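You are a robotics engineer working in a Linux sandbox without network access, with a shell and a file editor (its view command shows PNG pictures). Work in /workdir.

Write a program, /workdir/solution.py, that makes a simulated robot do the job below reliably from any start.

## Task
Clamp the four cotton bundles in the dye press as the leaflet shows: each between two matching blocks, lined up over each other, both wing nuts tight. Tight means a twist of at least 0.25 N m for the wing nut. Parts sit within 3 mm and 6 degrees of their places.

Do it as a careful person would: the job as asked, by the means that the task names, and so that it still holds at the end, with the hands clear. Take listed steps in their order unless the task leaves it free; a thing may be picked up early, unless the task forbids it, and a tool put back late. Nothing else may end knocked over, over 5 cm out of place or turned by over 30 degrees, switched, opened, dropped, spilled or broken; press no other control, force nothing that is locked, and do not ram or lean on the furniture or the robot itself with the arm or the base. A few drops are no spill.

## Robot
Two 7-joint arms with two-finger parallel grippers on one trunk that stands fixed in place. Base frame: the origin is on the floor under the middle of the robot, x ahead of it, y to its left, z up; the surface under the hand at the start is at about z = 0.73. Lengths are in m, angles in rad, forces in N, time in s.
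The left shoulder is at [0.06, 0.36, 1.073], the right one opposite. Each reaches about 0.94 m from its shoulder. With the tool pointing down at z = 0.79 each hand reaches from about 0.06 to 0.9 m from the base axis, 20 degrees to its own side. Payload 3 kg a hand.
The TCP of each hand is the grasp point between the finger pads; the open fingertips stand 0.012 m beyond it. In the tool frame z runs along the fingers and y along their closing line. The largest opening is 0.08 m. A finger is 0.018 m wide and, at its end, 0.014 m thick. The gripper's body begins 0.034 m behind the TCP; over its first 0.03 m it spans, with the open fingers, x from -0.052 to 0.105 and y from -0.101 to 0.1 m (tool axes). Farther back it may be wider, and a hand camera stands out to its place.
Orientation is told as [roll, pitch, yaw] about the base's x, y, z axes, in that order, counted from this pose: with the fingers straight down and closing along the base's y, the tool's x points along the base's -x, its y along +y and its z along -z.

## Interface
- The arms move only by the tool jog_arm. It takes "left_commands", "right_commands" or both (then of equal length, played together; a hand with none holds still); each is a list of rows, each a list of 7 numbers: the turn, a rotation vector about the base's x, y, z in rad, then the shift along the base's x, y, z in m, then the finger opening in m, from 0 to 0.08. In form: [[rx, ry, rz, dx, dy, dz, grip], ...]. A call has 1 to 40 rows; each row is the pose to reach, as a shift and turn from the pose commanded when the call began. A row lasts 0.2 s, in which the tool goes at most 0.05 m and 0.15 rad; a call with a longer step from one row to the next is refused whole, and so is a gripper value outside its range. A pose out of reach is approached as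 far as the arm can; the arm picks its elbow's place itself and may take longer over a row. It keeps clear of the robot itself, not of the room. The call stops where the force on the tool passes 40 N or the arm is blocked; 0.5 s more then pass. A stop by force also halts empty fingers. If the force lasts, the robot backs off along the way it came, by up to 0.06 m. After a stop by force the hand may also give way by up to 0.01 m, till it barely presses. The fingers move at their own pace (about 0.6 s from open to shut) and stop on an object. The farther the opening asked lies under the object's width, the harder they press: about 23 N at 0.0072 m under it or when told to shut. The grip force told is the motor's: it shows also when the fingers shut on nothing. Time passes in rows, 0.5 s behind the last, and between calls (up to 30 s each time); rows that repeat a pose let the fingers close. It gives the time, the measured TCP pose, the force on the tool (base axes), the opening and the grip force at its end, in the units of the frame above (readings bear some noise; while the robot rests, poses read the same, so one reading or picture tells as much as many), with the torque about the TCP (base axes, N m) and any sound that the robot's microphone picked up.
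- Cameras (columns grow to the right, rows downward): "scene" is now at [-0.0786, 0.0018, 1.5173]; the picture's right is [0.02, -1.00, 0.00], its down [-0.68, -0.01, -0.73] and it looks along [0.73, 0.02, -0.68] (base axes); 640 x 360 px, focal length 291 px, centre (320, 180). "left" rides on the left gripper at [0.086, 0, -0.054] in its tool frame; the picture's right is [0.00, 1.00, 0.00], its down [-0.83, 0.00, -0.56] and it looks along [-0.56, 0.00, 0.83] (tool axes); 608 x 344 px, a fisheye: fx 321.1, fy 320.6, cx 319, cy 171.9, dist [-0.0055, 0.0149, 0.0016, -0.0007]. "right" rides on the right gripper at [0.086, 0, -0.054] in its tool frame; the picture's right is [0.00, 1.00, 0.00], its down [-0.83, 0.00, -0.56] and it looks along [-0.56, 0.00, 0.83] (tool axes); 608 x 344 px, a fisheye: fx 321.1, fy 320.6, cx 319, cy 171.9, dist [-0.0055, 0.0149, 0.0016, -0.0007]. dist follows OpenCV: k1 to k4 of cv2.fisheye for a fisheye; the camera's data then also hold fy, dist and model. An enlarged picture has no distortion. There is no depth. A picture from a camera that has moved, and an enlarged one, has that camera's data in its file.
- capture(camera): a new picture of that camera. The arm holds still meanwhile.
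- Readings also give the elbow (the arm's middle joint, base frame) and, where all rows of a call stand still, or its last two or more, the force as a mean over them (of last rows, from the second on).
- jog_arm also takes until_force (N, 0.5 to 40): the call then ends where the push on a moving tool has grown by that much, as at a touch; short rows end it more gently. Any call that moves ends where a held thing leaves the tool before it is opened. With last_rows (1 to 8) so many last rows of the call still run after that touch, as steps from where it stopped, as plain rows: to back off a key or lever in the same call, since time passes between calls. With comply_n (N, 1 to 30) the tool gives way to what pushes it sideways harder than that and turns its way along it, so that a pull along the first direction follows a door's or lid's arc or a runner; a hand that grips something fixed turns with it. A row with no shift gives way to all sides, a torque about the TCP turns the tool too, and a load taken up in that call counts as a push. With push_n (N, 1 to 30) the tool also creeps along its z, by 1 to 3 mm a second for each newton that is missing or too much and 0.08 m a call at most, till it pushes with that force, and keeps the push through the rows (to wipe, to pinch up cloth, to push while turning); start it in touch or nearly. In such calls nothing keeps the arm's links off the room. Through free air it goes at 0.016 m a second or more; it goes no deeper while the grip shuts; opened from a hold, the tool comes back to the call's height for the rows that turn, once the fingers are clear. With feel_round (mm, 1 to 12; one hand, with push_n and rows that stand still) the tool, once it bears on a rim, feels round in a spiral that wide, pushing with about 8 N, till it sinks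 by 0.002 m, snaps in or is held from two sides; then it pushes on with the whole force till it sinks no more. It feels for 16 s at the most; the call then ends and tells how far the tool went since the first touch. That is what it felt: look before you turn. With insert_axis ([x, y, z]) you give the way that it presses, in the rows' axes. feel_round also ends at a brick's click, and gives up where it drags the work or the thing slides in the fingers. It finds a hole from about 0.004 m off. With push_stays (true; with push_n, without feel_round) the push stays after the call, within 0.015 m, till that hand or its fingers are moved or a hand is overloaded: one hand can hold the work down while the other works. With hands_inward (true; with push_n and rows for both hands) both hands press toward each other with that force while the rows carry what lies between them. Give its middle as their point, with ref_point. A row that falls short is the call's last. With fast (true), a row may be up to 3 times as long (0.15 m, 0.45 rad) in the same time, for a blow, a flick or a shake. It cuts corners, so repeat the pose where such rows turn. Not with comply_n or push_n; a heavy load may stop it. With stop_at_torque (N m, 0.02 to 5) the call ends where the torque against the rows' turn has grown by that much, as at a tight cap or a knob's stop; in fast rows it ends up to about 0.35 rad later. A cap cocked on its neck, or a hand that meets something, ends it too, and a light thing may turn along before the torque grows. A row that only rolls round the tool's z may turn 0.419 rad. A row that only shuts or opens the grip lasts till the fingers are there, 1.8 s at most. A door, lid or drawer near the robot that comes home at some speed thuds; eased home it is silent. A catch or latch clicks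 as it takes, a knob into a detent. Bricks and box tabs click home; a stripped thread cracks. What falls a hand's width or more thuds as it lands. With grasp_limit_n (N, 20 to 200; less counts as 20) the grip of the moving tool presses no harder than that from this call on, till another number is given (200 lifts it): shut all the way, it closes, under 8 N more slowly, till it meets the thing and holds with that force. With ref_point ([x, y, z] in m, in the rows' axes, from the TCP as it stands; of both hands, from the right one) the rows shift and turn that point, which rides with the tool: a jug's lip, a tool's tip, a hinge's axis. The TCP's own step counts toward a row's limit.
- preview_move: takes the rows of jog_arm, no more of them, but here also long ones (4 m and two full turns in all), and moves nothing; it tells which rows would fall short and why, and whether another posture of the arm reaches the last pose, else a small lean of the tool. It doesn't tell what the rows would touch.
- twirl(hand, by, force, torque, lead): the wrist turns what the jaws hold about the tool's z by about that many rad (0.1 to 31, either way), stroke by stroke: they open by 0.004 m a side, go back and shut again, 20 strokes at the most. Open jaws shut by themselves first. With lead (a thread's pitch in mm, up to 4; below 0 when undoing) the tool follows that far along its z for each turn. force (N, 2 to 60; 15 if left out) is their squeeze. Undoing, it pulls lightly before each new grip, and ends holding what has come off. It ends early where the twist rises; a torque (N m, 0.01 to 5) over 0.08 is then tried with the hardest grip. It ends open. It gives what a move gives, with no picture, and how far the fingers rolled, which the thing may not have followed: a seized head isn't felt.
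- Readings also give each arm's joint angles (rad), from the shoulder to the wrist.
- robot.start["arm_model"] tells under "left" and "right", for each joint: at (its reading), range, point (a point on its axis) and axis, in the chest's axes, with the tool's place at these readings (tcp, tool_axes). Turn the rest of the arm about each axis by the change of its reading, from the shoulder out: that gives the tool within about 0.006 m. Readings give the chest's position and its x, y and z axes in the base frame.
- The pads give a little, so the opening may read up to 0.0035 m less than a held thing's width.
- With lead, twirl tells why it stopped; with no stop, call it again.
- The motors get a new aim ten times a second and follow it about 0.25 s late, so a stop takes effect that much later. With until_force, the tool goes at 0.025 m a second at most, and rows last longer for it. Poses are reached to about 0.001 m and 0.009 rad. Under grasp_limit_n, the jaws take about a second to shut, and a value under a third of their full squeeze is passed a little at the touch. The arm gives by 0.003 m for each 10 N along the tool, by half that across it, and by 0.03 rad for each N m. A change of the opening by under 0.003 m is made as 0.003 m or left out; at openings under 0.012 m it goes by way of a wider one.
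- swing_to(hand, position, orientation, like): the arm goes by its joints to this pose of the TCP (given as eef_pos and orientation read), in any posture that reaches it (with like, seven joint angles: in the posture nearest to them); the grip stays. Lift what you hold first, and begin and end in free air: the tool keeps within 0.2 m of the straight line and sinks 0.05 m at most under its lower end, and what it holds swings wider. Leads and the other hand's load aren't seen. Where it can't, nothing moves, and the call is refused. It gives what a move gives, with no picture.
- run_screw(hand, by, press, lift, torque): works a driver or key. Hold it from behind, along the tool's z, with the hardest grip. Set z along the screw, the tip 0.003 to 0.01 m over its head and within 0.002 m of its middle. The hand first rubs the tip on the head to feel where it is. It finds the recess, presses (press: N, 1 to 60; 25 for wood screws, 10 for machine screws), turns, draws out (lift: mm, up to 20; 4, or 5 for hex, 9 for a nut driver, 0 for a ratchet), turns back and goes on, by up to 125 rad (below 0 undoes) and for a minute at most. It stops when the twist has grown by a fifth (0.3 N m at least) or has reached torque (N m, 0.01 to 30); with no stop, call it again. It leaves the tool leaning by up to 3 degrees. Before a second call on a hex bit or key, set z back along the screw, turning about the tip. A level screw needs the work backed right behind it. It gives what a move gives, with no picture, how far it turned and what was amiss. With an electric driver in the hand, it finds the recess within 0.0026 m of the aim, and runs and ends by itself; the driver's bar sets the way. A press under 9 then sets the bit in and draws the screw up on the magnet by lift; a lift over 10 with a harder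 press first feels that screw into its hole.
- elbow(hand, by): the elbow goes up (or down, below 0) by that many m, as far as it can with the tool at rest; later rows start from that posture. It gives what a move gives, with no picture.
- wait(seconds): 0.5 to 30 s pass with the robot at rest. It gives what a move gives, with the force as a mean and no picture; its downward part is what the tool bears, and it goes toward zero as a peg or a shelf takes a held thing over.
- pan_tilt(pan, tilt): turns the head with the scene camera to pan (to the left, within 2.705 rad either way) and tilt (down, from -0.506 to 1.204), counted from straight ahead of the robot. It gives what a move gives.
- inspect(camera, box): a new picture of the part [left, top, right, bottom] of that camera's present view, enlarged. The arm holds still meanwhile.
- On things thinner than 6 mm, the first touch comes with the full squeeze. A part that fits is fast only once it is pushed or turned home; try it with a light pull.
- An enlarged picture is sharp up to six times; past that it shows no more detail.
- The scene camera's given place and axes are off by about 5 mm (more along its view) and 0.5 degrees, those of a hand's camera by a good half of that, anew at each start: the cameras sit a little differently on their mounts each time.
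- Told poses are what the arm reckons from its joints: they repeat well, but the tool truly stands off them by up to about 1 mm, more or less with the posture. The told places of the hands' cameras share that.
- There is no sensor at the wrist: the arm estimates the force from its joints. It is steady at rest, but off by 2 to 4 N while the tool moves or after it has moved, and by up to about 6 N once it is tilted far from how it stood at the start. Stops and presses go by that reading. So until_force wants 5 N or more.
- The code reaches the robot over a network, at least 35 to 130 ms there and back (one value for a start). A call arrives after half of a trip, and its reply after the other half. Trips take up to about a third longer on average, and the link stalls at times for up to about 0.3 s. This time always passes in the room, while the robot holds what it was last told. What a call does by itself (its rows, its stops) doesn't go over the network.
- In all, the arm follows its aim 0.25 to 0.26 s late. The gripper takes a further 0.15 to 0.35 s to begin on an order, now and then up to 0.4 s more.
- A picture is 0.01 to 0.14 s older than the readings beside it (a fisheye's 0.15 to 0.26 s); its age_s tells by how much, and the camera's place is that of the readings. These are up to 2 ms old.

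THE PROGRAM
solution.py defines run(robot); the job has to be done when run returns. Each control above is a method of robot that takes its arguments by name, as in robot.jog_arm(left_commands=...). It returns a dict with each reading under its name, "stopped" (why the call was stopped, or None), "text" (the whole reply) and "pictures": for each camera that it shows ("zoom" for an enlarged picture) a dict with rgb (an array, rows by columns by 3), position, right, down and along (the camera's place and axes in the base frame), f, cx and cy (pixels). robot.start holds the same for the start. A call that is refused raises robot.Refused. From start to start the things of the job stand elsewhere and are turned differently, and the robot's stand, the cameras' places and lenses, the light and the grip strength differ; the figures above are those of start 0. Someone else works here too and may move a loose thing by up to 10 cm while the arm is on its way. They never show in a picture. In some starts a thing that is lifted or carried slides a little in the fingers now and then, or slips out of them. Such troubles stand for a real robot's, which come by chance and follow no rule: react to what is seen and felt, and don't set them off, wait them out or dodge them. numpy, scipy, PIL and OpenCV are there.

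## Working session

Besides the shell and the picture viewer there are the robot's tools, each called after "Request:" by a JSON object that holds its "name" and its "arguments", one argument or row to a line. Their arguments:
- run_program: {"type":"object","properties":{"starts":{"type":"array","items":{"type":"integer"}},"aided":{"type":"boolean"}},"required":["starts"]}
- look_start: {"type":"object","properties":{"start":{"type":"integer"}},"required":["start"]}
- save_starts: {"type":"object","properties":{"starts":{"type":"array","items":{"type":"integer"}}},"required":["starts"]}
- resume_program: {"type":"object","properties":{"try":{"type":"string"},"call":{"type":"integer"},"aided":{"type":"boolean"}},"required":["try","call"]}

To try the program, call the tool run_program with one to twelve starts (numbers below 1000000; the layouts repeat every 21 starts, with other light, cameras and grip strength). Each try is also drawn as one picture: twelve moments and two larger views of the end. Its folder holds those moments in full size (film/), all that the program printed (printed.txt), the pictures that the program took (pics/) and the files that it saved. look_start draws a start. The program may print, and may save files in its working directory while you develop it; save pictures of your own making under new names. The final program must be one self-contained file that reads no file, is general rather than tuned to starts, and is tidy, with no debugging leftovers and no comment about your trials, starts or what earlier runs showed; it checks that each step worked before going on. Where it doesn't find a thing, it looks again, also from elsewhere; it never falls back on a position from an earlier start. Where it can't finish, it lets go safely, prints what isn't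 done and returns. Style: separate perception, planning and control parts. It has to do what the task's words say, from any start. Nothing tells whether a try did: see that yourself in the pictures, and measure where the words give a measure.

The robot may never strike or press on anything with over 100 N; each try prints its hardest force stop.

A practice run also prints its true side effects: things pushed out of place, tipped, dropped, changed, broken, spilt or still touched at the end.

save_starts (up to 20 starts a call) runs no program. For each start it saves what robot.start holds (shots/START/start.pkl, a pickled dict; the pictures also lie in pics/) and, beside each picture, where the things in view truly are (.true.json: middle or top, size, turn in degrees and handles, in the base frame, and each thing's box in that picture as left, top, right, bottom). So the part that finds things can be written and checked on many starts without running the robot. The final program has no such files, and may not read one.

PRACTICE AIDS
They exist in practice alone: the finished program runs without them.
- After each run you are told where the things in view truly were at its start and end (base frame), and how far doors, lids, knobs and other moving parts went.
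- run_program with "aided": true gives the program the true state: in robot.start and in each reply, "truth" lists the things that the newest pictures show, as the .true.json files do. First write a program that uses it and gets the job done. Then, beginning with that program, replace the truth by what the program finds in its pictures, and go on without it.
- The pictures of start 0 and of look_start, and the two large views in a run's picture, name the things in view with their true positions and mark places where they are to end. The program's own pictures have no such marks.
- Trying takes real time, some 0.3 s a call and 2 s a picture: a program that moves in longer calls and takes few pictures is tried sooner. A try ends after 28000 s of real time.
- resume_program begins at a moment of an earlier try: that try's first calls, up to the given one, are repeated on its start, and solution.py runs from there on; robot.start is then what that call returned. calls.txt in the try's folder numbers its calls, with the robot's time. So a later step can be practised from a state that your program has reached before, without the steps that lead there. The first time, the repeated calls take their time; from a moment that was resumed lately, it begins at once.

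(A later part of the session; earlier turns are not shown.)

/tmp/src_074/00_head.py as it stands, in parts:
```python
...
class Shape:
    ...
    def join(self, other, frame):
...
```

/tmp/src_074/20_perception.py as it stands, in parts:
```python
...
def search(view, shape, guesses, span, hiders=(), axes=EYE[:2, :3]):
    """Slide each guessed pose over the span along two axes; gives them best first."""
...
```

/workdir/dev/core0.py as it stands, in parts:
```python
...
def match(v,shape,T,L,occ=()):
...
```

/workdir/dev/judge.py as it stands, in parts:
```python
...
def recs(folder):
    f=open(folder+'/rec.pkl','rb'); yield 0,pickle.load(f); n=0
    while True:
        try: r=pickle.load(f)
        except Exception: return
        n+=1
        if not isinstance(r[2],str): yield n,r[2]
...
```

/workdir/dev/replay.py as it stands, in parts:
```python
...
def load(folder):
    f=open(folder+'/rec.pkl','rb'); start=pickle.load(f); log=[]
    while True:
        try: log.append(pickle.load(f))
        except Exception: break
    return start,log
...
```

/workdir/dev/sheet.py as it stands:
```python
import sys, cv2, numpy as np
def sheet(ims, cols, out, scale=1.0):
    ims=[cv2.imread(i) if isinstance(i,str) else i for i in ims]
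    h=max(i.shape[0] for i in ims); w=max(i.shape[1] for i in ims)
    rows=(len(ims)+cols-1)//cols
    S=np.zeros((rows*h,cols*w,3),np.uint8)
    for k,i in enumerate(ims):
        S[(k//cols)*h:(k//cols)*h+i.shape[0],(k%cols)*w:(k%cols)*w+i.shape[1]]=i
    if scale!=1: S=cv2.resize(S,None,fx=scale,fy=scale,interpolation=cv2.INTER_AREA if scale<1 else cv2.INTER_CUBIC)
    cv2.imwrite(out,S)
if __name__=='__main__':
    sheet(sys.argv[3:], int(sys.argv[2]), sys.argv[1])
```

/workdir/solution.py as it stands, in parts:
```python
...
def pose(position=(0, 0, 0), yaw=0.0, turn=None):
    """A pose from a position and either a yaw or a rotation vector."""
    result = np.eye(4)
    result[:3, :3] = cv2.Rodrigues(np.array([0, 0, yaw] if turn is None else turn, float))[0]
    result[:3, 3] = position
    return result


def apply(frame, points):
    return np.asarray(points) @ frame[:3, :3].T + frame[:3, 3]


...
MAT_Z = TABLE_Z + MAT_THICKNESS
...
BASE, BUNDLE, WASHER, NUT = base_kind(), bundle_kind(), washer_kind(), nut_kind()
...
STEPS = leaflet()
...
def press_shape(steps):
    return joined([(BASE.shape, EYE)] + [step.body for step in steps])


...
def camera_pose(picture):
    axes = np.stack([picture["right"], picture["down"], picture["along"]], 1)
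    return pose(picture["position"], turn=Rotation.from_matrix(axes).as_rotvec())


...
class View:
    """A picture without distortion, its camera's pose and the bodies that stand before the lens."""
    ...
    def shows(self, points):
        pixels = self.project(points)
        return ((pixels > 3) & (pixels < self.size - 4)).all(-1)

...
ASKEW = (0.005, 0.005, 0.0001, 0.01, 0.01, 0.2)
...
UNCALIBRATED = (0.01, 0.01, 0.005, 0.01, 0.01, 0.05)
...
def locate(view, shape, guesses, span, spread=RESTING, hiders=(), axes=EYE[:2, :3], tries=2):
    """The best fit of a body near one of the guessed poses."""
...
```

```bash
cd /workdir && cat > /tmp/tw.py <<'EOF'
import sys,glob,numpy as np,re
sys.argv,args=sys.argv[:1],sys.argv[1:]
exec(open('dev/judge.py').read())
D={'left':[],'right':[]}
for folder in sorted(sum((glob.glob(a) for a in args),[])):
    L=open(folder+'/log.txt').read()
    ends=[int(n) for n,_ in re.findall(r'(\d+) withstood (\S+)',L)]
    tw=[int(n) for n,_ in re.findall(r'(\d+) twist (\S+)',L)]
    if not ends: continue
    R={n:r for n,r in recs(folder) if n>ends[0]-15}
    out=[]
    for e in ends:
        first=min(n for n in tw if e-8<n<e)
        hand=min(('left','right'),key=lambda h:R[first][h+'_grip_width'])
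        t=[R[n][hand+'_ft_torque'][2] for n in range(first-2,e+2)]
        D[hand].append((t[-2]-t[0],t[-3]-t[-2],t[-3]-t[0],t[-3]-t[-1]))
        out.append(hand[0]+' '+' '.join('%.2f'%v for v in t))
    print(folder[-8:],' | '.join(out))
for h in D: print(h,np.round(np.mean(D[h],0),2),np.round(np.std(D[h],0),2),np.round(np.min(D[h],0),2))
EOF
python3 /tmp/tw.py 'runs/075*' 'runs/073*'| cut -c1-260
```

```text
start129 l 0.04 0.01 0.43 0.71 -0.04 0.05 | r 0.01 0.12 0.11 0.19 0.30 0.22 0.15 0.46 -0.01 -0.06
start132 l -0.06 0.01 0.45 -0.04 -0.02 | r 0.18 0.21 0.47 0.65 0.17 0.11
start134 l 0.05 0.05 0.57 0.00 0.10 | r 0.24 0.34 0.63 0.64 0.67 0.76 0.15 0.24
start137 l -0.01 -0.08 0.66 -0.15 -0.06 | r 0.04 0.07 0.47 0.65 0.16 -0.02
start139 l -0.31 -0.28 0.52 -0.16 -0.25 | r 0.08 0.08 0.46 0.51 0.30 0.58 -0.03 0.01
start157 r 0.01 0.03 0.31 0.89 -0.07 0.07 | l -0.01 -0.07 0.54 0.07 0.13
start147 l -0.01 -0.05 0.71 -0.05 0.00 | r 0.01 -0.01 0.32 0.25 0.24 0.26 0.28 0.35 0.01 -0.09 | l 0.00 -0.01 0.67 0.00 0.04 | r -0.01 -0.01 0.42 0.51 -0.06 -0.20
start149 l 0.06 0.11 0.67 0.16 0.12 | r -0.04 -0.01 0.11 0.35 0.49 0.07 -0.12
start150 l -0.05 -0.13 0.38 0.63 -0.30 -0.23 | r 0.00 0.02 0.32 0.56 0.06 -0.06
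start151 l 0.02 0.03 0.68 0.11 0.07 | r -0.04 -0.05 0.25 0.25 0.52 -0.09 -0.03
start153 l 0.08 0.05 0.65 0.00 0.12 | r 0.20 0.21 0.49 0.64 0.64 0.46 0.51 0.49 0.09 0.01 | l -0.06 0.02 0.66 0.02 0.01 | r 0.13 0.20 0.48 0.54 0.63 0.03 0.23
start154 l -0.17 -0.17 0.40 -0.09 -0.11 | r 0.14 0.16 0.53 0.48 0.57 0.64 0.31 0.17
start155 l 0.01 -0.03 0.62 0.04 0.02 | r 0.11 0.10 0.34 0.29 0.28 0.49 0.55 0.40 0.00 -0.05 | l 0.02 -0.06 0.68 -0.03 -0.05 | r -0.25 -0.21 0.45 -0.06 -0.04
start156 l 0.10 0.18 0.54 1.10 0.17 0.07 | r -0.30 -0.28 0.14 0.54 -0.13 -0.17
start158 l 0.01 0.03 0.69 0.05 -0.15 | r -0.04 0.03 0.10 0.32 0.31 0.40 0.36 0.33 -0.07 -0.10
start159 l 0.24 0.24 0.58 1.23 0.27 0.35 | r -0.01 0.03 0.45 0.01 0.05
start160 l -0.05 -0.04 0.56 0.03 -0.03 | r 0.15 0.20 0.46 0.58 0.40 0.41 0.39 0.54 0.10 0.24
start178 r -0.21 -0.14 0.63 -0.17 -0.13 | l 0.13 0.16 0.56 0.43 0.54 0.60 0.13 0.14
left [0.01 0.66 0.67 0.65] [0.09 0.15 0.13 0.16] [-0.25  0.47  0.47  0.41]
right [0.   0.53 0.53 0.55] [0.1  0.15 0.16 0.13] [-0.11  0.33  0.29  0.3 ]
```

```bash
cd /workdir && cat > /tmp/hex.py <<'EOF'
import sys,glob,json,cv2,numpy as np
sys.path.insert(0,'/workdir')
from solution import *
from PIL import Image
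folder='runs/076_start20'
press=pose((0.705,-0.044,MAT_Z),np.radians(-88))
files=sorted(glob.glob(folder+'/pics/*_zoom.png'),key=lambda s:int(s.split('/')[-1].split('_')[0]))
for p in files:
    n=int(p.split('/')[-1].split('_')[0])
    if not 300<n<480: continue
    pic=json.load(open(p[:-3]+'json')); pic['rgb']=np.array(Image.open(p).convert('RGB'))
    v=View(pic,camera_pose(pic))
    if not v.shows(apply(press,[[0.042,0,0.068],[0,0,0.026]])).all(): continue
    shape=press_shape(tuple(STEPS[:4]))
    f=locate(v,BASE.shape,[press],0.012,UNCALIBRATED,[(s.kind.shape,press@s.pose) for s in STEPS[:6]])
    P=f.pose; out=[]
    for i in (3,4,5):
        s=STEPS[i]; g=locate(v,s.kind.shape,[P@s.pose],0.005,ASKEW,[(STEPS[5].kind.shape,P@STEPS[5].pose)] if i==3 else [])
        out.append('%s %.2f %s'%(s.kind.name[:4],g.support,np.round((inv(P@s.pose)@g.pose)[:2,3]*1000,1)))
    print(n,np.round(v.eye,2),'base %.2f'%f.support,np.round((P-press)[:3,3]*1000,1),*out,sep=' | ')
EOF
python3 /tmp/hex.py
```

```text
312 | [ 0.71 -0.09  0.9 ] | base 0.71 | [-2.  -7.8 -0.4] | cott 0.75 [4.6 0.5] | tria 0.42 [5.3 4.1] | hexa 0.46 [3.2 4.4]
331 | [0.7 0.  0.9] | base 0.73 | [1.7 1.9 0.2] | cott 1.00 [-0.1  0.5] | tria 1.00 [ 0.3 -0.2] | hexa 0.34 [-3.9 -3.6]
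337 | [0.7 0.  0.9] | base 1.00 | [1.5 1.8 0. ] | cott 1.00 [-0.4  0.3] | tria 1.00 [-0.  -0.4] | hexa 1.00 [-1.5  0.5]
386 | [-0.08 -0.    1.52] | base 0.94 | [  1.1  -4.9 -14.2] | cott 0.89 [-0.   1.7] | tria 1.00 [0.3 0.4] | hexa 1.00 [-1.9  1. ]
390 | [0.7  0.03 1.02] | base 0.99 | [2.2 2.  0. ] | cott 1.00 [-0.6  0.4] | tria 0.91 [ 0.1 -0.7] | hexa 1.00 [-1.9  0.5]
403 | [0.7  0.03 0.98] | base 0.14 | [15.5 -4.   1.7] | cott 0.11 [9.4 2. ] | tria 0.02 [-1.4  5.1] | hexa 0.07 [0.6 4.6]
404 | [-0.08 -0.    1.52] | base 0.78 | [-8.2 -6.5 -5.5] | cott 0.95 [-2.8  0.1] | tria 1.00 [-0.8 -1.1] | hexa 0.99 [-4.  -0.2]
408 | [0.7  0.03 0.96] | base 0.06 | [ 2.2 -1.3  3.5] | cott 0.19 [ 9.1 -1.9] | tria 0.20 [13.  2.] | hexa 0.21 [3.2 6.5]
413 | [0.7  0.03 0.97] | base 0.77 | [ 2.   1.9 -0.1] | cott 0.50 [ 7.5 -5.1] | tria 0.45 [ 3.7 -0.2] | hexa 0.40 [5.7 0.9]
426 | [0.75 0.08 0.93] | base 0.58 | [1.7 0.9 0.6] | cott 0.50 [-0.4  1.3] | tria 0.30 [3.5 6.1] | hexa 0.27 [ 8.5 -7.8]
429 | [0.75 0.08 0.9 ] | base 0.40 | [ 1.4  1.7 -6.4] | cott 0.42 [ 2.6 -5. ] | tria 0.17 [-2.   2.5] | hexa 0.35 [ 0.5 -3.5]
435 | [0.75 0.08 0.92] | base 0.48 | [1.4 1.  0.2] | cott 0.44 [3.8 1.2] | tria 0.18 [5.6 3.3] | hexa 0.22 [-5.4  5.1]
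448 | [0.7  0.   0.93] | base 0.75 | [  2.6 -10.6   0. ] | cott 0.25 [-0.5 -3. ] | tria 0.33 [-3.4  1.5] | hexa 0.36 [-1.   1.3]
457 | [0.71 0.   0.93] | base 0.81 | [2.1 4.1 0.3] | cott 0.25 [5.4 0.8] | tria 0.42 [5.  4.1] | hexa 0.23 [ 7.5 -3.4]
472 | [ 0.71 -0.09  0.94] | base 0.68 | [  4.1 -14.4   3.3] | cott 0.29 [ 2.1 -4.7] | tria 0.13 [ 3.6 -5.3] | hexa 0.17 [-7.4 -2.6]
478 | [ 0.71 -0.09  0.94] | base 0.42 | [  4.4 -15.5   3.1] | cott 0.26 [ 1.7 -2.6] | tria 0.17 [ 4.4 -0.2] | hexa 0.00 [0.1 3.9]
```

```bash
cd /workdir && grep -E "ACTION MOUNT| top " runs/075_start158/log.txt | cut -c1-150 | head -50; cat dev/rec.py | head -60
```

```text
57 ACTION MOUNT 0 triangle block left g3 (0.601 0.265 0.739 y-89 t0)->(0.731 0.058 0.760 y-90 t0)
79 top 0.96/56 [0.5 -0.6 0.1] [0.3 -0.3 -0.2]
79 ACTION MOUNT 1 hexagon block left g1 (0.601 0.344 0.739 y-95 t0)->(0.731 -0.026 0.760 y-90 t0)
92 top 0.96/69 [0.1 -0.5 0.1] [-0.3 0.1 0.1]
101 top 1.00/35 [0.1 -0.5 0.0] [-0.1 -0.1 -0.5]
101 top 0.95/58 [0.0 0.9 0.1] [-0.1 -0.1 -0.2]
101 ACTION MOUNT 2 cotton bundle right g0 (0.691 -0.224 0.739 y92 t0)->(0.731 0.058 0.774 y89 t0)
115 top 0.96/72 [-0.0 0.4 0.1] [0.3 -0.1 -0.0]
121 top 1.00/38 [0.2 0.4 -0.0] [-0.1 0.0 -0.2]
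121 top 0.99/129 [0.3 -0.3 0.0] [0.1 -0.0 0.5]
121 ACTION MOUNT 3 cotton bundle right g0 (0.596 -0.224 0.739 y-95 t0)->(0.731 -0.026 0.774 y-90 t0)
134 top 1.00/112 [0.3 0.3 -0.0] [0.2 0.0 0.2]
140 top 1.00/66 [0.1 1.1 0.1] [-0.2 -0.0 0.2]
140 top 1.00/129 [0.5 0.4 0.0] [0.1 -0.1 0.2]
140 ACTION MOUNT 4 triangle block left g1 (0.692 0.187 0.739 y119 t0)->(0.732 0.058 0.793 y-90 t0)
154 top 1.00/103 [0.3 -0.4 0.1] [-0.3 -0.1 0.9]
154 top 1.00/64 [0.7 -0.9 0.1] [0.2 0.2 0.3]
160 top 1.00/56 [0.8 -1.0 0.0] [0.2 0.0 0.6]
160 top 1.00/83 [0.2 -0.5 0.1] [0.2 -0.3 0.1]
160 ACTION MOUNT 5 hexagon block left g0 (0.692 0.422 0.739 y-64 t0)->(0.731 -0.026 0.793 y-90 t0)
172 top 0.99/99 [0.7 0.5 0.0] [0.2 -0.2 0.3]
172 top 1.00/38 [0.2 -0.8 0.0] [-0.1 -0.1 0.3]
178 top 1.00/35 [-0.0 -0.8 0.0] [-0.1 -0.1 0.3]
178 top 1.00/86 [0.6 0.1 0.0] [0.6 -0.1 -0.0]
178 ACTION MOUNT 6 middle board left g0 (0.792 0.316 0.739 y-90 t0)->(0.731 0.016 0.807 y-90 t0)
181 top 0.99/79 [0.0 -1.0 0.0] [-0.6 0.6 0.4]
181 top 1.00/86 [0.9 0.3 0.0] [0.4 -0.2 -0.0]
194 top 1.00/83 [0.9 -0.5 -0.0] [-0.0 0.4 0.3]
194 top 1.00/86 [1.4 0.4 -0.0] [0.2 0.5 0.2]
203 top 0.99/243 [0.9 0.5 -0.1] [-0.0 0.3 0.0]
203 ACTION MOUNT 7 round block left g1 (0.601 0.187 0.739 y-135 t0)->(0.731 0.058 0.814 y-135 t0)
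215 top 0.96/279 [0.9 0.9 -0.0] [0.1 -0.4 0.0]
224 top 1.00/38 [1.3 1.4 0.0] [-0.1 0.1 0.0]
224 ACTION MOUNT 8 square block left g1 (0.601 0.422 0.739 y-105 t0)->(0.731 -0.027 0.814 y-90 t0)
245 top 1.00/67 [0.9 0.7 0.1] [0.1 -0.1 0.5]
245 ACTION MOUNT 9 cotton bundle right g0 (0.691 -0.324 0.739 y95 t0)->(0.731 0.057 0.828 y89 t0)
259 top 1.00/41 [0.6 0.6 0.0] [0.2 -0.1 0.5]
265 top 1.00/39 [1.0 0.8 0.0] [0.1 -0.0 0.4]
265 top 0.99/129 [0.2 0.1 0.1] [0.4 0.0 -0.1]
265 ACTION MOUNT 10 cotton bundle right g0 (0.596 -0.324 0.739 y-92 t0)->(0.731 -0.027 0.828 y-90 t0)
278 top 0.95/38 [0.6 1.6 0.0] [0.2 0.1 0.4]
278 top 0.83/59 [0.1 0.3 0.0] [-0.2 -0.2 -1.4]
284 top 1.00/64 [-0.1 1.7 0.1] [-0.3 0.0 -0.3]
284 top 0.99/129 [0.8 -0.1 0.1] [-0.1 -0.0 -0.0]
284 ACTION MOUNT 11 round block left g0 (0.692 0.265 0.739 y-150 t0)->(0.732 0.057 0.847 y-150 t0)
298 top 0.99/100 [0.5 1.6 0.1] [0.4 0.0 -0.2]
298 top 0.99/89 [1.2 -0.9 0.0] [-0.3 0.1 0.1]
304 top 1.00/97 [1.2 -1.3 0.0] [-0.4 0.2 0.2]
304 top 1.00/62 [0.1 -0.6 0.0] [0.3 -0.2 0.0]
304 ACTION MOUNT 12 square block left g0 (0.692 0.343 0.739 y-134 t0)->(0.731 -0.026 0.847 y-90 t0)


# ---- dev: recorder
import pickle, time, traceback, gzip
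FROM=None; STOP=lambda job:False; job=None
class Halt(BaseException): pass
class Rec:
    def __init__(s, robot):
        s.r=robot; s.start=robot.start; s.Refused=robot.Refused; s.n=0; s.f=open('rec.pkl','wb'); pickle.dump(dict(robot.start),s.f); s.truth=robot.start.get('truth')
    def __getattr__(s,name):
        def f(**kw):
            s.n+=1
            try: r=getattr(s.r,name)(**kw)
            except s.Refused as e:
                pickle.dump((name,kw,str(e)),s.f); raise
            o=dict(r)
            o['pictures']={c:{**p,'rgb':cv2.imencode('.png',p['rgb'],[cv2.IMWRITE_PNG_COMPRESSION,1])[1]} for c,p in r['pictures'].items()}
            pickle.dump((name,kw,o),s.f); s.f.flush()
            if r.get('truth'): s.truth=r['truth']
            x=[l for l in r.get('text','').split('\n') if 'sound' in l.lower() or 'heard' in l.lower()]
            if r.get('stopped') or x: log('stop',str(r.get('stopped'))[:160],*x)
            return r
        return f
def main(robot):
    global job
    job=restore(robot,FROM) if FROM else Fitter(robot)
    try: print('UNDONE',work(job)[:1],len(job.bench.stack))
    except Halt: print('halted at',len(job.bench.stack))
    else: job.clear_hands()
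LOGF=None
def run(robot):
    global LOGF
    LOGF=open('log.txt','w')
    try: main(Rec(robot))
    except Exception: print(traceback.format_exc()[-900:]); raise SystemExit(1)
    finally: print('cpu %d'%time.process_time())
def _f(v):
    if isinstance(v,(float,np.floating)): return '%.1f'%(v*1000) if abs(v)<0.05 else '%.2f'%v
    if isinstance(v,np.ndarray): return '['+' '.join('%.1f'%x for x in v.ravel())+']'
    P=lambda T:'(%.3f %.3f %.3f y%d t%d)'%(*T[:3,3],np.degrees(yaw_of(T)),np.degrees(tilt_of(T)))
    if isinstance(v,Transfer): return f"{'MOUNT %d'%STEPS.index(v.step) if v.step else 'MOVE'} {v.part.kind.name} {v.take.hand} g{v.part.kind.grips.index(v.take.grip)} {P(v.take.pose)}->{P(v.put.pose)}"
    if isinstance(v,(Drag,Sweep)): return f'{type(v).__name__.upper()} {v.part.kind.name} {v.hand} {P(v.path[0]@DOWN)}->{P(v.path[-1]@DOWN)}'
    if isinstance(v,Walk): return f'WALK {P(v.goal)} '+' '.join('%d:%.3f,%.2f,%.3f'%(s.end,s.first_pull,s.yaw,s.last_pull) for s in v.strides)
    return str(v)[:200]
def log(*a):
    if a[0]=='STATE':
        save(a[1])
        if STOP(a[1]): raise Halt()
        return
    if len(a)==3 and isinstance(a[1],Fit):
        f,e=a[1],a[2]; a=(a[0],'%.2f/%d'%(f.support,f.shown),(f.pose-e)[:3,3]*1000,np.degrees(turn_of(f.pose@inv(e))))
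    print('%d'%(job.link.robot.n if job else 0),' '.join(_f(v) for v in a),file=LOGF,flush=True)
def dump_state(job):
    b=job.bench; P=lambda ps:[(p.kind.name,p.pose) for p in ps]
    return dict(mat=b.mat,press=b.press,stack=[STEPS.index(s) for s in b.stack],loose=P(b.loose),offs=job.link.offsets,corr=job.eyes.corrections,mounts=job.eyes.mounts,
        lenses={c:{**l,'rgb':np.zeros(l['rgb'].shape,np.uint8)} for c,l in job.eyes.lenses.items()},
        arms={h:(a.aim,a.opening) for h,a in job.arms.items()})
KINDS=BLOCKS+(BOARD,BAR,BUNDLE,WASHER,NUT)
def save(job):
    pickle.dump(dump_state(job),gzip.open('state_%d.pkl'%job.link.robot.n,'wb'))
```

```bash
cd /workdir && python3 - <<'EOF'
import glob,re,numpy as np,collections
M=collections.defaultdict(list)
for f in glob.glob('runs/069*/log.txt')+glob.glob('runs/07[0-5]*/log.txt'):
    L=open(f).read().split('\n'); step=None; last=None
    for l in L:
        if ' ACTION ' in l or 'TROUBLE' in l:
            if step is not None and last is not None and ' ACTION ' in l: M[step].append(last)
            m=re.search(r'MOUNT (\d+)',l); step=int(m.group(1)) if m else None; last=None
        m=re.match(r'\d+ top \S+ \[(\S+) (\S+) \S+\]',l)
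        if m: last=(float(m.group(1)),float(m.group(2)))
for s in sorted(M):
    a=np.array(M[s]); r=np.hypot(*a.T); ok=r<4
    print(s,len(a),np.round(a[ok].mean(0),2),np.round(a[ok].std(0),2),np.round(np.sort(r)[-5:],1))
EOF
```

```text
0 41 [ 0.33 -0.03] [0.44 0.44] [1.  1.  1.  1.  1.1]
1 41 [0.1 0.1] [0.39 0.43] [0.9 0.9 0.9 0.9 1.1]
2 42 [ 0.14 -0.1 ] [0.36 0.47] [0.8 0.9 1.  1.2 1.5]
3 41 [0.25 0.19] [0.32 0.38] [0.8 0.8 0.9 0.9 1.3]
4 44 [0.29 0.03] [0.33 0.46] [0.9 1.  1.  1.1 1.4]
5 42 [ 0.33 -0.  ] [0.32 0.45] [0.9 0.9 0.9 1.1 1.1]
6 41 [ 0.21 -0.16] [0.48 0.39] [1.  1.  1.3 1.4 1.4]
7 41 [0.35 0.13] [0.63 0.54] [1.3 1.6 1.7 1.9 2.2]
8 46 [ 0.52 -0.11] [0.51 0.73] [1.5 1.6 1.6 1.8 2.4]
9 41 [ 0.13 -0.09] [0.37 0.41] [0.8 0.8 0.9 1.1 1.7]
10 41 [ 0.34 -0.05] [0.37 0.38] [0.9 1.  1.  1.1 1.1]
11 41 [ 0.37 -0.21] [0.41 0.56] [1.3 1.4 1.4 1.6 1.7]
12 42 [ 0.28 -0.08] [0.32 0.4 ] [0.9 0.9 1.  1.1 1.2]
13 40 [0.32 0.26] [0.32 0.55] [1.1 1.1 1.3 1.3 1.8]
14 38 [ 0.26 -0.19] [0.4  0.63] [1.1 1.1 1.3 1.4 2.3]
15 24 [0.18 0.23] [0.48 0.54] [1.1 1.1 1.1 1.2 1.4]
16 25 [0.2  0.13] [0.47 0.7 ] [1.2 1.2 1.3 1.4 2. ]
```

Request:
{"name": "run_program", "arguments": {
  "starts": [210,212,216,219,220]
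}}

```text
start 210: the program ran to its end; ended at 1186 s after 692 calls; force stops 0; side effects: none; picture: runs/077_start210/film.png
truly, at the start (base frame, m): press base middle [0.794, 0.054, 0.817], turned 177.0 degrees; middle board middle [0.841, 0.314, 0.745], turned -91.0 degrees; clamp bar middle [0.829, -0.286, 0.746], turned -91.0 degrees; triangle block middle [0.654, 0.267, 0.746], turned -91.0 degrees; triangle block middle [0.742, 0.185, 0.746], turned -121.0 degrees; cotton bundle middle [0.635, -0.222, 0.748], turned -97.0 degrees; hexagon block middle [0.744, 0.421, 0.746], turned -66.0 degrees; hexagon block middle [0.652, 0.345, 0.746], turned -96.0 degrees; cotton bundle middle [0.633, -0.321, 0.748], turned -93.0 degrees; round block middle [0.74, 0.265, 0.746], turned -41.0 degrees; round block middle [0.649, 0.189, 0.746], turned -71.0 degrees; cotton bundle middle [0.73, -0.223, 0.748], turned -89.0 degrees; square block middle [0.654, 0.423, 0.746], turned -16.0 degrees; square block middle [0.742, 0.343, 0.746], turned -46.0 degrees; cotton bundle middle [0.728, -0.323, 0.748], turned -85.0 degrees; thick washer middle [0.702, -0.024, 0.743], turned 9.0 degrees
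truly, at the end (base frame, m): press base middle [0.729, -0.017, 0.817], turned -87.0 degrees; middle board middle [0.73, -0.017, 0.813], turned -87.0 degrees; clamp bar middle [0.73, -0.017, 0.868], turned -87.0 degrees; triangle block middle [0.732, 0.025, 0.767], turned -87.0 degrees; triangle block middle [0.726, 0.028, 0.8], turned 33.0 degrees; cotton bundle middle [0.732, -0.06, 0.784], turned -87.0 degrees; hexagon block middle [0.732, -0.059, 0.8], turned -87.0 degrees; hexagon block middle [0.732, -0.06, 0.767], turned -87.0 degrees; cotton bundle middle [0.732, -0.06, 0.838], turned -87.0 degrees; round block middle [0.729, 0.024, 0.855], turned -38.0 degrees; round block middle [0.728, 0.025, 0.822], turned -68.0 degrees; cotton bundle middle [0.728, 0.025, 0.784], turned -86.0 degrees; square block middle [0.732, -0.059, 0.854], turned 4.0 degrees; square block middle [0.732, -0.059, 0.821], turned -87.0 degrees; cotton bundle middle [0.728, 0.024, 0.838], turned -87.0 degrees; thick washer middle [0.724, 0.09, 0.88], turned 11.0 degrees
Done: the bundles are clamped and both wing nuts are tight.

start 212: the program ran to its end; ended at 1328 s after 822 calls; force stops 0; side effects: none; picture: runs/077_start212/film.png
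truly, at the start (base frame, m): press base middle [0.864, 0.025, 0.817], turned -90.0 degrees; middle board middle [0.923, 0.325, 0.745], turned -90.0 degrees; clamp bar middle [0.924, -0.275, 0.746], turned -90.0 degrees; triangle block middle [0.737, 0.273, 0.746], turned -90.0 degrees; triangle block middle [0.827, 0.194, 0.746], turned -120.0 degrees; cotton bundle middle [0.729, -0.216, 0.748], turned -96.0 degrees; hexagon block middle [0.823, 0.43, 0.746], turned -65.0 degrees; hexagon block middle [0.733, 0.351, 0.746], turned -95.0 degrees; cotton bundle middle [0.73, -0.316, 0.748], turned -92.0 degrees; round block middle [0.823, 0.274, 0.746], turned -40.0 degrees; round block middle [0.733, 0.195, 0.746], turned -70.0 degrees; cotton bundle middle [0.824, -0.215, 0.748], turned -88.0 degrees; square block middle [0.733, 0.429, 0.746], turned -15.0 degrees; square block middle [0.823, 0.352, 0.746], turned -45.0 degrees; cotton bundle middle [0.825, -0.315, 0.748], turned -84.0 degrees; thick washer middle [0.677, 0.165, 0.743], turned 100.0 degrees
truly, at the end (base frame, m): press base middle [0.735, 0.0, 0.817], turned -91.0 degrees; middle board middle [0.735, 0.0, 0.813], turned -91.0 degrees; clamp bar middle [0.734, -0.001, 0.868], turned -91.0 degrees; triangle block middle [0.74, 0.041, 0.8], turned -91.0 degrees; triangle block middle [0.739, 0.042, 0.767], turned -90.0 degrees; cotton bundle middle [0.735, 0.042, 0.784], turned -91.0 degrees; hexagon block middle [0.734, -0.041, 0.8], turned -91.0 degrees; hexagon block middle [0.734, -0.042, 0.767], turned -92.0 degrees; cotton bundle middle [0.734, -0.042, 0.784], turned -91.0 degrees; round block middle [0.736, 0.042, 0.855], turned -41.0 degrees; round block middle [0.735, 0.042, 0.822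], turned -41.0 degrees; cotton bundle middle [0.735, -0.042, 0.838], turned -91.0 degrees; square block middle [0.733, -0.041, 0.822], turned -1.0 degrees; square block middle [0.734, -0.042, 0.854], turned -1.0 degrees; cotton bundle middle [0.736, 0.042, 0.838], turned -91.0 degrees; thick washer middle [0.737, 0.107, 0.879], turned 97.0 degrees
Looking again: the triangle block isn't where it was expected
Looking again: stopped in row 8 (right hand): the held thing left the tool; the commanded pose is now the measured one
Done: the bundles are clamped and both wing nuts are tight.

start 216: the program ran to its end; ended at 1459 s after 887 calls; force stops 0; side effects: none; picture: runs/077_start216/film.png
truly, at the start (base frame, m): press base middle [0.872, -0.006, 0.817], turned -90.0 degrees; middle board middle [0.934, 0.294, 0.745], turned -90.0 degrees; clamp bar middle [0.93, -0.306, 0.746], turned -90.0 degrees; triangle block middle [0.747, 0.244, 0.746], turned -90.0 degrees; triangle block middle [0.836, 0.164, 0.746], turned -120.0 degrees; cotton bundle middle [0.735, -0.245, 0.748], turned -96.0 degrees; hexagon block middle [0.834, 0.4, 0.746], turned -65.0 degrees; hexagon block middle [0.744, 0.322, 0.746], turned -95.0 degrees; cotton bundle middle [0.734, -0.345, 0.748], turned -92.0 degrees; round block middle [0.833, 0.244, 0.746], turned -40.0 degrees; round block middle [0.743, 0.166, 0.746], turned -70.0 degrees; cotton bundle middle [0.83, -0.245, 0.748], turned -88.0 degrees; square block middle [0.744, 0.4, 0.746], turned -15.0 degrees; square block middle [0.834, 0.322, 0.746], turned -45.0 degrees; cotton bundle middle [0.829, -0.345, 0.748], turned -84.0 degrees; thick washer middle [0.781, -0.061, 0.743], turned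 -144.0 degrees
truly, at the end (base frame, m): press base middle [0.717, -0.031, 0.817], turned -93.0 degrees; middle board middle [0.717, -0.03, 0.813], turned -93.0 degrees; clamp bar middle [0.717, -0.03, 0.868], turned -93.0 degrees; triangle block middle [0.723, 0.01, 0.767], turned -93.0 degrees; triangle block middle [0.718, 0.014, 0.8], turned 27.0 degrees; cotton bundle middle [0.72, 0.011, 0.784], turned -93.0 degrees; hexagon block middle [0.714, -0.072, 0.8], turned -94.0 degrees; hexagon block middle [0.714, -0.073, 0.767], turned -93.0 degrees; cotton bundle middle [0.714, -0.073, 0.784], turned -94.0 degrees; round block middle [0.719, 0.011, 0.822], turned -43.0 degrees; round block middle [0.718, 0.012, 0.854], turned -73.0 degrees; cotton bundle middle [0.714, -0.072, 0.838], turned -94.0 degrees; square block middle [0.714, -0.071, 0.822], turned -3.0 degrees; square block middle [0.714, -0.072, 0.855], turned -93.0 degrees; cotton bundle middle [0.72, 0.012, 0.838], turned -93.0 degrees; thick washer middle [0.723, 0.077, 0.879], turned -148.0 degrees
Looking again: the washer isn't where it was expected
Done: the bundles are clamped and both wing nuts are tight.

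start 219: the program ran to its end; ended at 1228 s after 746 calls; force stops 0; side effects: none; picture: runs/077_start219/film.png
truly, at the start (base frame, m): press base middle [0.79, 0.024, 0.817], turned 174.0 degrees; middle board middle [0.827, 0.294, 0.745], turned -89.0 degrees; clamp bar middle [0.838, -0.306, 0.746], turned -89.0 degrees; triangle block middle [0.642, 0.24, 0.746], turned -89.0 degrees; triangle block middle [0.733, 0.161, 0.746], turned -119.0 degrees; cotton bundle middle [0.642, -0.249, 0.748], turned -95.0 degrees; hexagon block middle [0.726, 0.397, 0.746], turned -64.0 degrees; hexagon block middle [0.637, 0.318, 0.746], turned -94.0 degrees; cotton bundle middle [0.644, -0.349, 0.748], turned -91.0 degrees; round block middle [0.728, 0.241, 0.746], turned -39.0 degrees; round block middle [0.64, 0.162, 0.746], turned -69.0 degrees; cotton bundle middle [0.737, -0.248, 0.748], turned -87.0 degrees; square block middle [0.636, 0.396, 0.746], turned -14.0 degrees; square block middle [0.727, 0.319, 0.746], turned -44.0 degrees; cotton bundle middle [0.739, -0.348, 0.748], turned -83.0 degrees; thick washer middle [0.69, -0.085, 0.743], turned -38.0 degrees
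truly, at the end (base frame, m): press base middle [0.716, -0.03, 0.817], turned -87.0 degrees; middle board middle [0.717, -0.03, 0.813], turned -87.0 degrees; clamp bar middle [0.717, -0.03, 0.868], turned -87.0 degrees; triangle block middle [0.719, 0.013, 0.767], turned -87.0 degrees; triangle block middle [0.712, 0.015, 0.8], turned 33.0 degrees; cotton bundle middle [0.718, -0.072, 0.784], turned -87.0 degrees; hexagon block middle [0.718, -0.071, 0.8], turned -87.0 degrees; hexagon block middle [0.718, -0.071, 0.767], turned -87.0 degrees; cotton bundle middle [0.719, -0.071, 0.838], turned -87.0 degrees; round block middle [0.714, 0.012, 0.855], turned -36.0 degrees; round block middle [0.716, 0.013, 0.822], turned -67.0 degrees; cotton bundle middle [0.714, 0.012, 0.784], turned -87.0 degrees; square block middle [0.719, -0.071, 0.821], turned 2.0 degrees; square block middle [0.719, -0.07, 0.854], turned -87.0 degrees; cotton bundle middle [0.715, 0.012, 0.838], turned -88.0 degrees; thick washer middle [0.712, 0.078, 0.88], turned -35.0 degrees
Done: the bundles are clamped and both wing nuts are tight.

start 220: the program ran to its end; ended at 1822 s after 1082 calls; force stops 0; side effects: none; picture: runs/077_start220/film.png
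truly, at the start (base frame, m): press base middle [0.791, -0.106, 0.817], turned 84.0 degrees; middle board middle [0.844, 0.217, 0.745], turned -90.0 degrees; clamp bar middle [0.922, -0.439, 0.746], turned 87.0 degrees; triangle block middle [0.658, 0.166, 0.746], turned -90.0 degrees; triangle block middle [0.748, 0.086, 0.746], turned -120.0 degrees; cotton bundle middle [0.65, -0.323, 0.748], turned -96.0 degrees; hexagon block middle [0.744, 0.322, 0.746], turned -65.0 degrees; hexagon block middle [0.654, 0.244, 0.746], turned -95.0 degrees; cotton bundle middle [0.651, -0.423, 0.748], turned -92.0 degrees; round block middle [0.744, 0.166, 0.746], turned -40.0 degrees; round block middle [0.655, 0.088, 0.746], turned -70.0 degrees; cotton bundle middle [0.745, -0.323, 0.748], turned -88.0 degrees; square block middle [0.654, 0.322, 0.746], turned -15.0 degrees; square block middle [0.744, 0.244, 0.746], turned -45.0 degrees; cotton bundle middle [0.746, -0.423, 0.748], turned -84.0 degrees; thick washer middle [0.589, 0.038, 0.743], turned 81.0 degrees
truly, at the end (base frame, m): press base middle [0.625, -0.059, 0.817], turned 89.0 degrees; middle board middle [0.845, 0.218, 0.745], turned -90.0 degrees; clamp bar middle [0.922, -0.439, 0.746], turned 87.0 degrees; triangle block middle [0.625, -0.104, 0.767], turned -152.0 degrees; triangle block middle [0.804, 0.064, 0.746], turned -116.0 degrees; cotton bundle middle [0.744, -0.013, 0.748], turned 31.0 degrees; hexagon block middle [0.744, 0.323, 0.746], turned -65.0 degrees; hexagon block middle [0.627, -0.017, 0.767], turned -91.0 degrees; cotton bundle middle [0.651, -0.422, 0.748], turned -92.0 degrees; round block middle [0.745, 0.167, 0.746], turned -40.0 degrees; round block middle [0.635,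 0.22, 0.746], turned -70.0 degrees; cotton bundle middle [0.618, -0.1, 0.784], turned -94.0 degrees; square block middle [0.654, 0.323, 0.746], turned -15.0 degrees; square block middle [0.744, 0.245, 0.746], turned -45.0 degrees; cotton bundle middle [0.746, -0.422, 0.748], turned -84.0 degrees; thick washer middle [0.643, 0.155, 0.743], turned 81.0 degrees
Looking again: the triangle block isn't where it was expected
Looking again: the cotton bundle isn't between the fingers
Looking again: the cotton bundle isn't between the fingers
Looking again: no way to get the triangle block to its place
Looking again: stopped in row 2 (left hand): the arm was blocked (forearm on something outside); the commanded pose is now the measured one
Looking again: stopped in row 2 (left hand): the arm was blocked (forearm on something outside); the commanded pose is now the measured one
Looking again: stopped in row 2 (left hand): the arm was blocked (forearm on something outside); the commanded pose is now the measured one
Looking again: stopped in row 2 (left hand): the arm was blocked (forearm on something outside); the commanded pose is now the measured one
Looking again: stopped in row 24 (left hand): the arm was blocked; the commanded pose is now the measured one
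Looking again: stopped in row 24 (left hand): the arm was blocked; the commanded pose is now the measured one
Looking again: stopped in row 5 (left hand): the arm was blocked (forearm on something outside); the commanded pose is now the measured one
Looking again: stopped in row 6 (left hand): the arm was blocked; the commanded pose is now the measured one
Not done: fitting a triangle block, fitting a cotton bundle, fitting a cotton bundle, fitting a triangle block, fitting a hexagon block, fitting a middle board, fitting a round block, fitting a square block, fitting a cotton bundle, fitting a cotton bundle, fitting a round block, fitting a square block, fitting a clamp bar, fitting a washer, fitting a washer, fitting a wing nut, fitting a wing nut, tightening the wing nuts.
```

View /workdir/runs/077_start220/film.png

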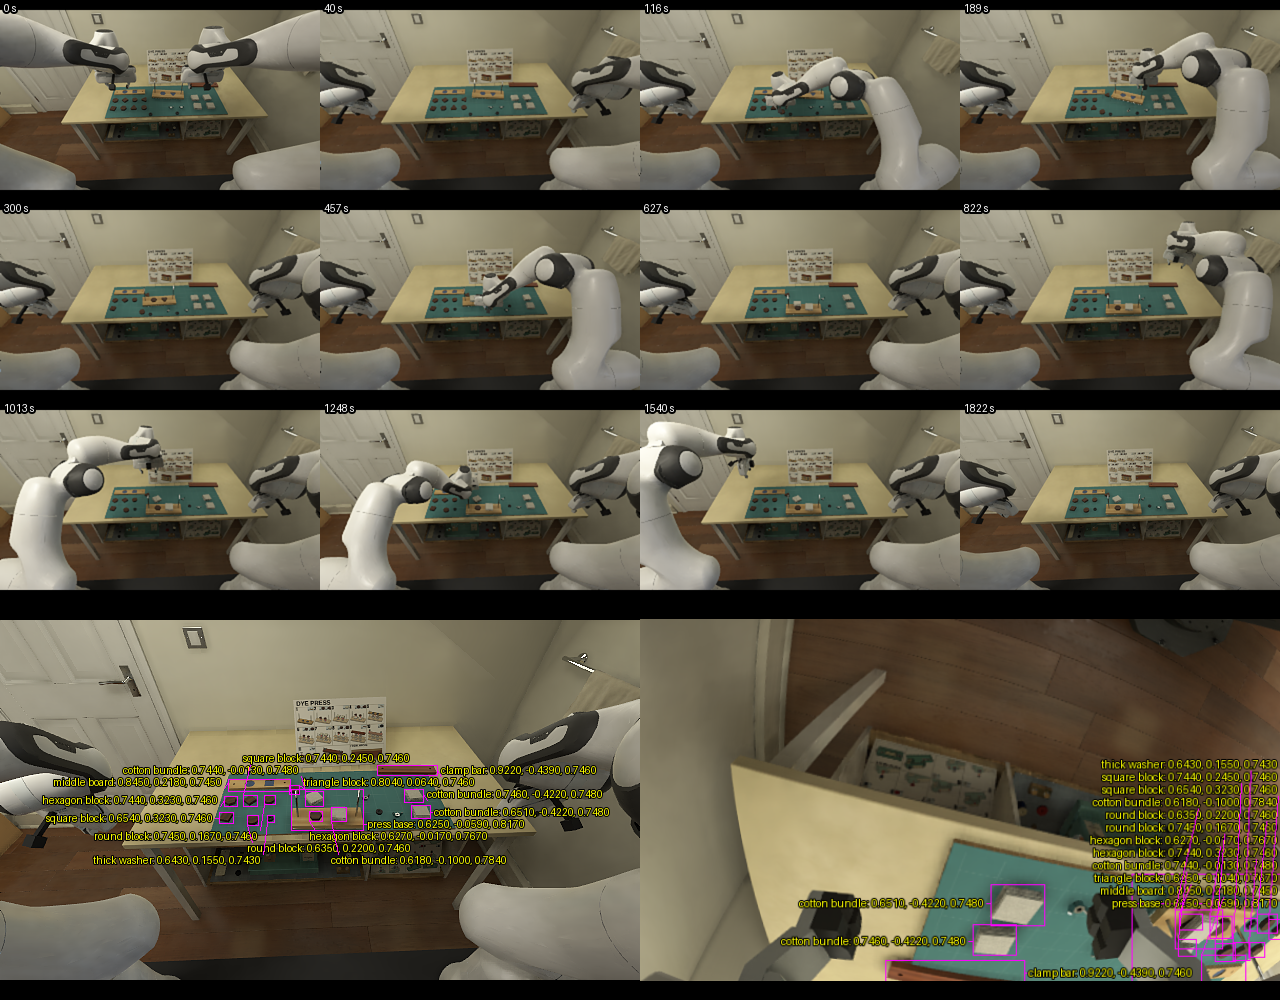

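```bash
cd /workdir && ls runs/077_start220/pics/*.png | sed 's/.*\///; s/_.*//' | sort -n | tr '\n' ' '; sed -n 1,80p dev/replay.py
```

```text
000 000 000 006 007 008 009 010 014 018 019 026 030 031 035 036 037 038 039 040 041 042 043 047 054 055 058 059 064 070 074 082 086 091 096 103 109 115 120 126 139 140 158 159 162 166 171 176 179 185 190 195 199 203 209 215 220 225 231 236 241 245 252 255 260 265 271 277 282 286 293 296 301 305 312 317 323 327 333 336 342 346 352 366 367 381 382 385 388 392 397 400 405 406 409 415 416 419 420 425 435 436 439 442 445 450 453 459 460 463 468 469 472 473 479 480 483 488 489 492 497 508 509 512 515 518 523 524 528 533 534 537 542 543 546 547 552 553 557 562 563 566 571 576 580 587 590 595 600 606 612 613 616 617 618 619 620 621 622 623 624 625 628 629 632 637 640 646 647 650 655 656 659 660 665 666 669 675 676 679 682 689 690 693 696 697 700 705 709 714 715 718 723 724 727 728 733 734 737 743 744 747 750 757 758 761 764 765 768 773 776 782 783 786 791 792 795 796 801 802 805 810 811 814 818 825 826 829 832 833 836 841 844 849 850 853 858 859 863 864 869 870 873 878 879 882 885 892 893 896 899 900 904 909 912 917 918 921 926 927 930 931 936 937 940 945 946 950 957 958 961 964 967 972 975 980 981 984 989 990 993 995 1000 1001 1004 1009 1010 1013 1020 1021 1024 1027 1030 1035 1038 1044 1045 1048 1053 1054 1057 1058 1063 1064 1067 1072 1073 1076 1085 1086 1089 1092 1093 1096 1101 1104 1109 1110 1113 1118 1119 1122 1127 1128 1131 1136 1137 1140 """offline replay of a recorded run: R=Replay('runs/009_start4'); S.main(R)"""
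import sys, pickle, cv2, numpy as np
sys.path.insert(0,'/workdir'); sys.path.insert(0,'/workdir/dev')
import solution as S
from sheet import sheet
class End(BaseException): pass
import functools
@functools.lru_cache(1)
def load(folder):
    f=open(folder+'/rec.pkl','rb'); start=pickle.load(f); log=[]
    while True:
        try: log.append(pickle.load(f))
        except Exception: break
    return start,log
def decode(o):
    o=dict(o); o['pictures']={c:{**p,'rgb':cv2.imdecode(p['rgb'],1)} for c,p in o['pictures'].items()}; return o
class Replay:
    class Refused(Exception): pass
    def __init__(s,folder,stop=None,strict=False):
        s.start,s.log=load(folder); s.n=0; s.stop=stop; s.strict=strict; s.truth=s.start.get('truth')
    def __getattr__(s,name):
        def f(**kw):
            if s.n>=len(s.log) or s.n==s.stop: raise End('end of log')
            n,k,o=s.log[s.n]
            if n!=name or k.get('camera')!=kw.get('camera'): raise End(f'diverged at {s.n+1}: {name} vs {n}')
            if 'box' in k and np.abs(np.array(k['box'])-kw['box']).max()>12: print('box differs at',s.n+1,k['box'],kw['box'])
            s.n+=1
            if isinstance(o,str): raise s.Refused(o)
            if o.get('truth'): s.truth=o['truth']
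            return decode(o)
        return f
def draw(view,bodies,hiders=(),scale=1,colour=(255,0,255),img=None,label=None):
    if img is None:
        img=np.ascontiguousarray(np.clip(view.rgb,0,255).astype(np.uint8)[:,:,::-1])
        if scale!=1: img=cv2.resize(img,None,fx=scale,fy=scale,interpolation=cv2.INTER_CUBIC)
    for shape,T in bodies:
        _,px,_=view.outline(shape,T,hiders)
        for u in px: cv2.circle(img,tuple(np.round(((u+.5)*scale-.5)*16).astype(int).tolist()),12,colour,-1,cv2.LINE_AA,4)
    if label: cv2.putText(img,label,(4,16),0,0.55,(0,255,255),1,cv2.LINE_AA)
    return img
CALLS=[]
def spy():
    """record every locate() call: (view, shape, guesses, fit, hiders)"""
    orig,oref,depth=S.locate,S.refine,[0]
    def note(e):
        CALLS.append(e)
        if getattr(S,'job',None): MARKS.setdefault(S.job.link.robot.n,[]).append(e)
    def locate(view,shape,guesses,span,*a,**k):
        depth[0]+=1; fit=orig(view,shape,guesses,span,*a,**k); depth[0]-=1
        note((view,shape,guesses,fit,k.get('hiders',a[1] if len(a)>1 else ()))); return fit
    def refine(view,shape,start,reach,*a,**k):
        fit=oref(view,shape,start,reach,*a,**k)
        if not depth[0]: note((view,shape,[start],fit,k.get('hiders',a[1] if len(a)>1 else ())))
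        return fit
    S.locate=locate; S.refine=refine
def lenient():
    """replay with changed code: the aim follows the recorded tool pose"""
    of=S.Arm.follow
    def follow(s,poses,**k):
        r=of(s,poses,**k); s.aim=s.tool
        return None if r and 'fell short of its aim' in r else r
    S.Arm.follow=follow
def state(folder,n):
    R=Replay(folder); job=S.restore(R,f'{folder}/state_{n}.pkl'); S.job=job; R.n=n
    for _,_,o in R.log[:n]:
        if not isinstance(o,str): job.link.readings.update(o)
    import gzip
    for h,(aim,op) in pickle.load(gzip.open(f'{folder}/state_{n}.pkl','rb'))['arms'].items(): job.arms[h].aim=aim
    return job
np.set_printoptions(precision=4,suppress=True,linewidth=200)
MARKS={}
def rerun(folder,stop=None,quiet=False):
    """replay a run with the present code; MARKS[n] lists the locate calls made after call n"""
    lenient(); spy(); S.save=lambda j:None; R=Replay(folder,stop)
    if quiet: S.log=lambda *a:None
    try: S.main(R)
    except BaseException as e: print('END',repr(e),R.n)
    return R
def show(ns,cols=3,scale=0.7):
    ims=[]
```

```bash
cd /workdir && cat > dev/pics.py <<'EOF'
"""python3 dev/pics.py folder first last [every] -> /tmp/pics.png"""
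import sys,glob,cv2,numpy as np
f,a,b=sys.argv[1],int(sys.argv[2]),int(sys.argv[3]); every=int(sys.argv[4]) if len(sys.argv)>4 else 1
N=lambda s:int(s.split('/')[-1].split('_')[0])
ps=[p for p in sorted(glob.glob(f+'/pics/*.png'),key=N) if a<=N(p)<=b][::every]
cols=int(np.ceil(np.sqrt(len(ps)*1.4))); s=1500//cols; ims=[]
for p in ps:
    im=cv2.imread(p); k=s/max(im.shape[:2]); im=cv2.resize(im,None,fx=k,fy=k,interpolation=cv2.INTER_AREA); t=np.zeros((s,s,3),np.uint8); t[:min(s,im.shape[0]),:min(s,im.shape[1])]=im[:s,:s]
    cv2.putText(t,str(N(p)),(3,14),0,0.5,(0,255,255),1,cv2.LINE_AA); ims.append(t)
while len(ims)%cols: ims.append(np.zeros_like(ims[0]))
cv2.imwrite('/tmp/pics.png',np.vstack([np.hstack(ims[i:i+cols]) for i in range(0,len(ims),cols)]))
EOF
python3 dev/pics.py runs/077_start220 282 500
```

```text
(no output)
```

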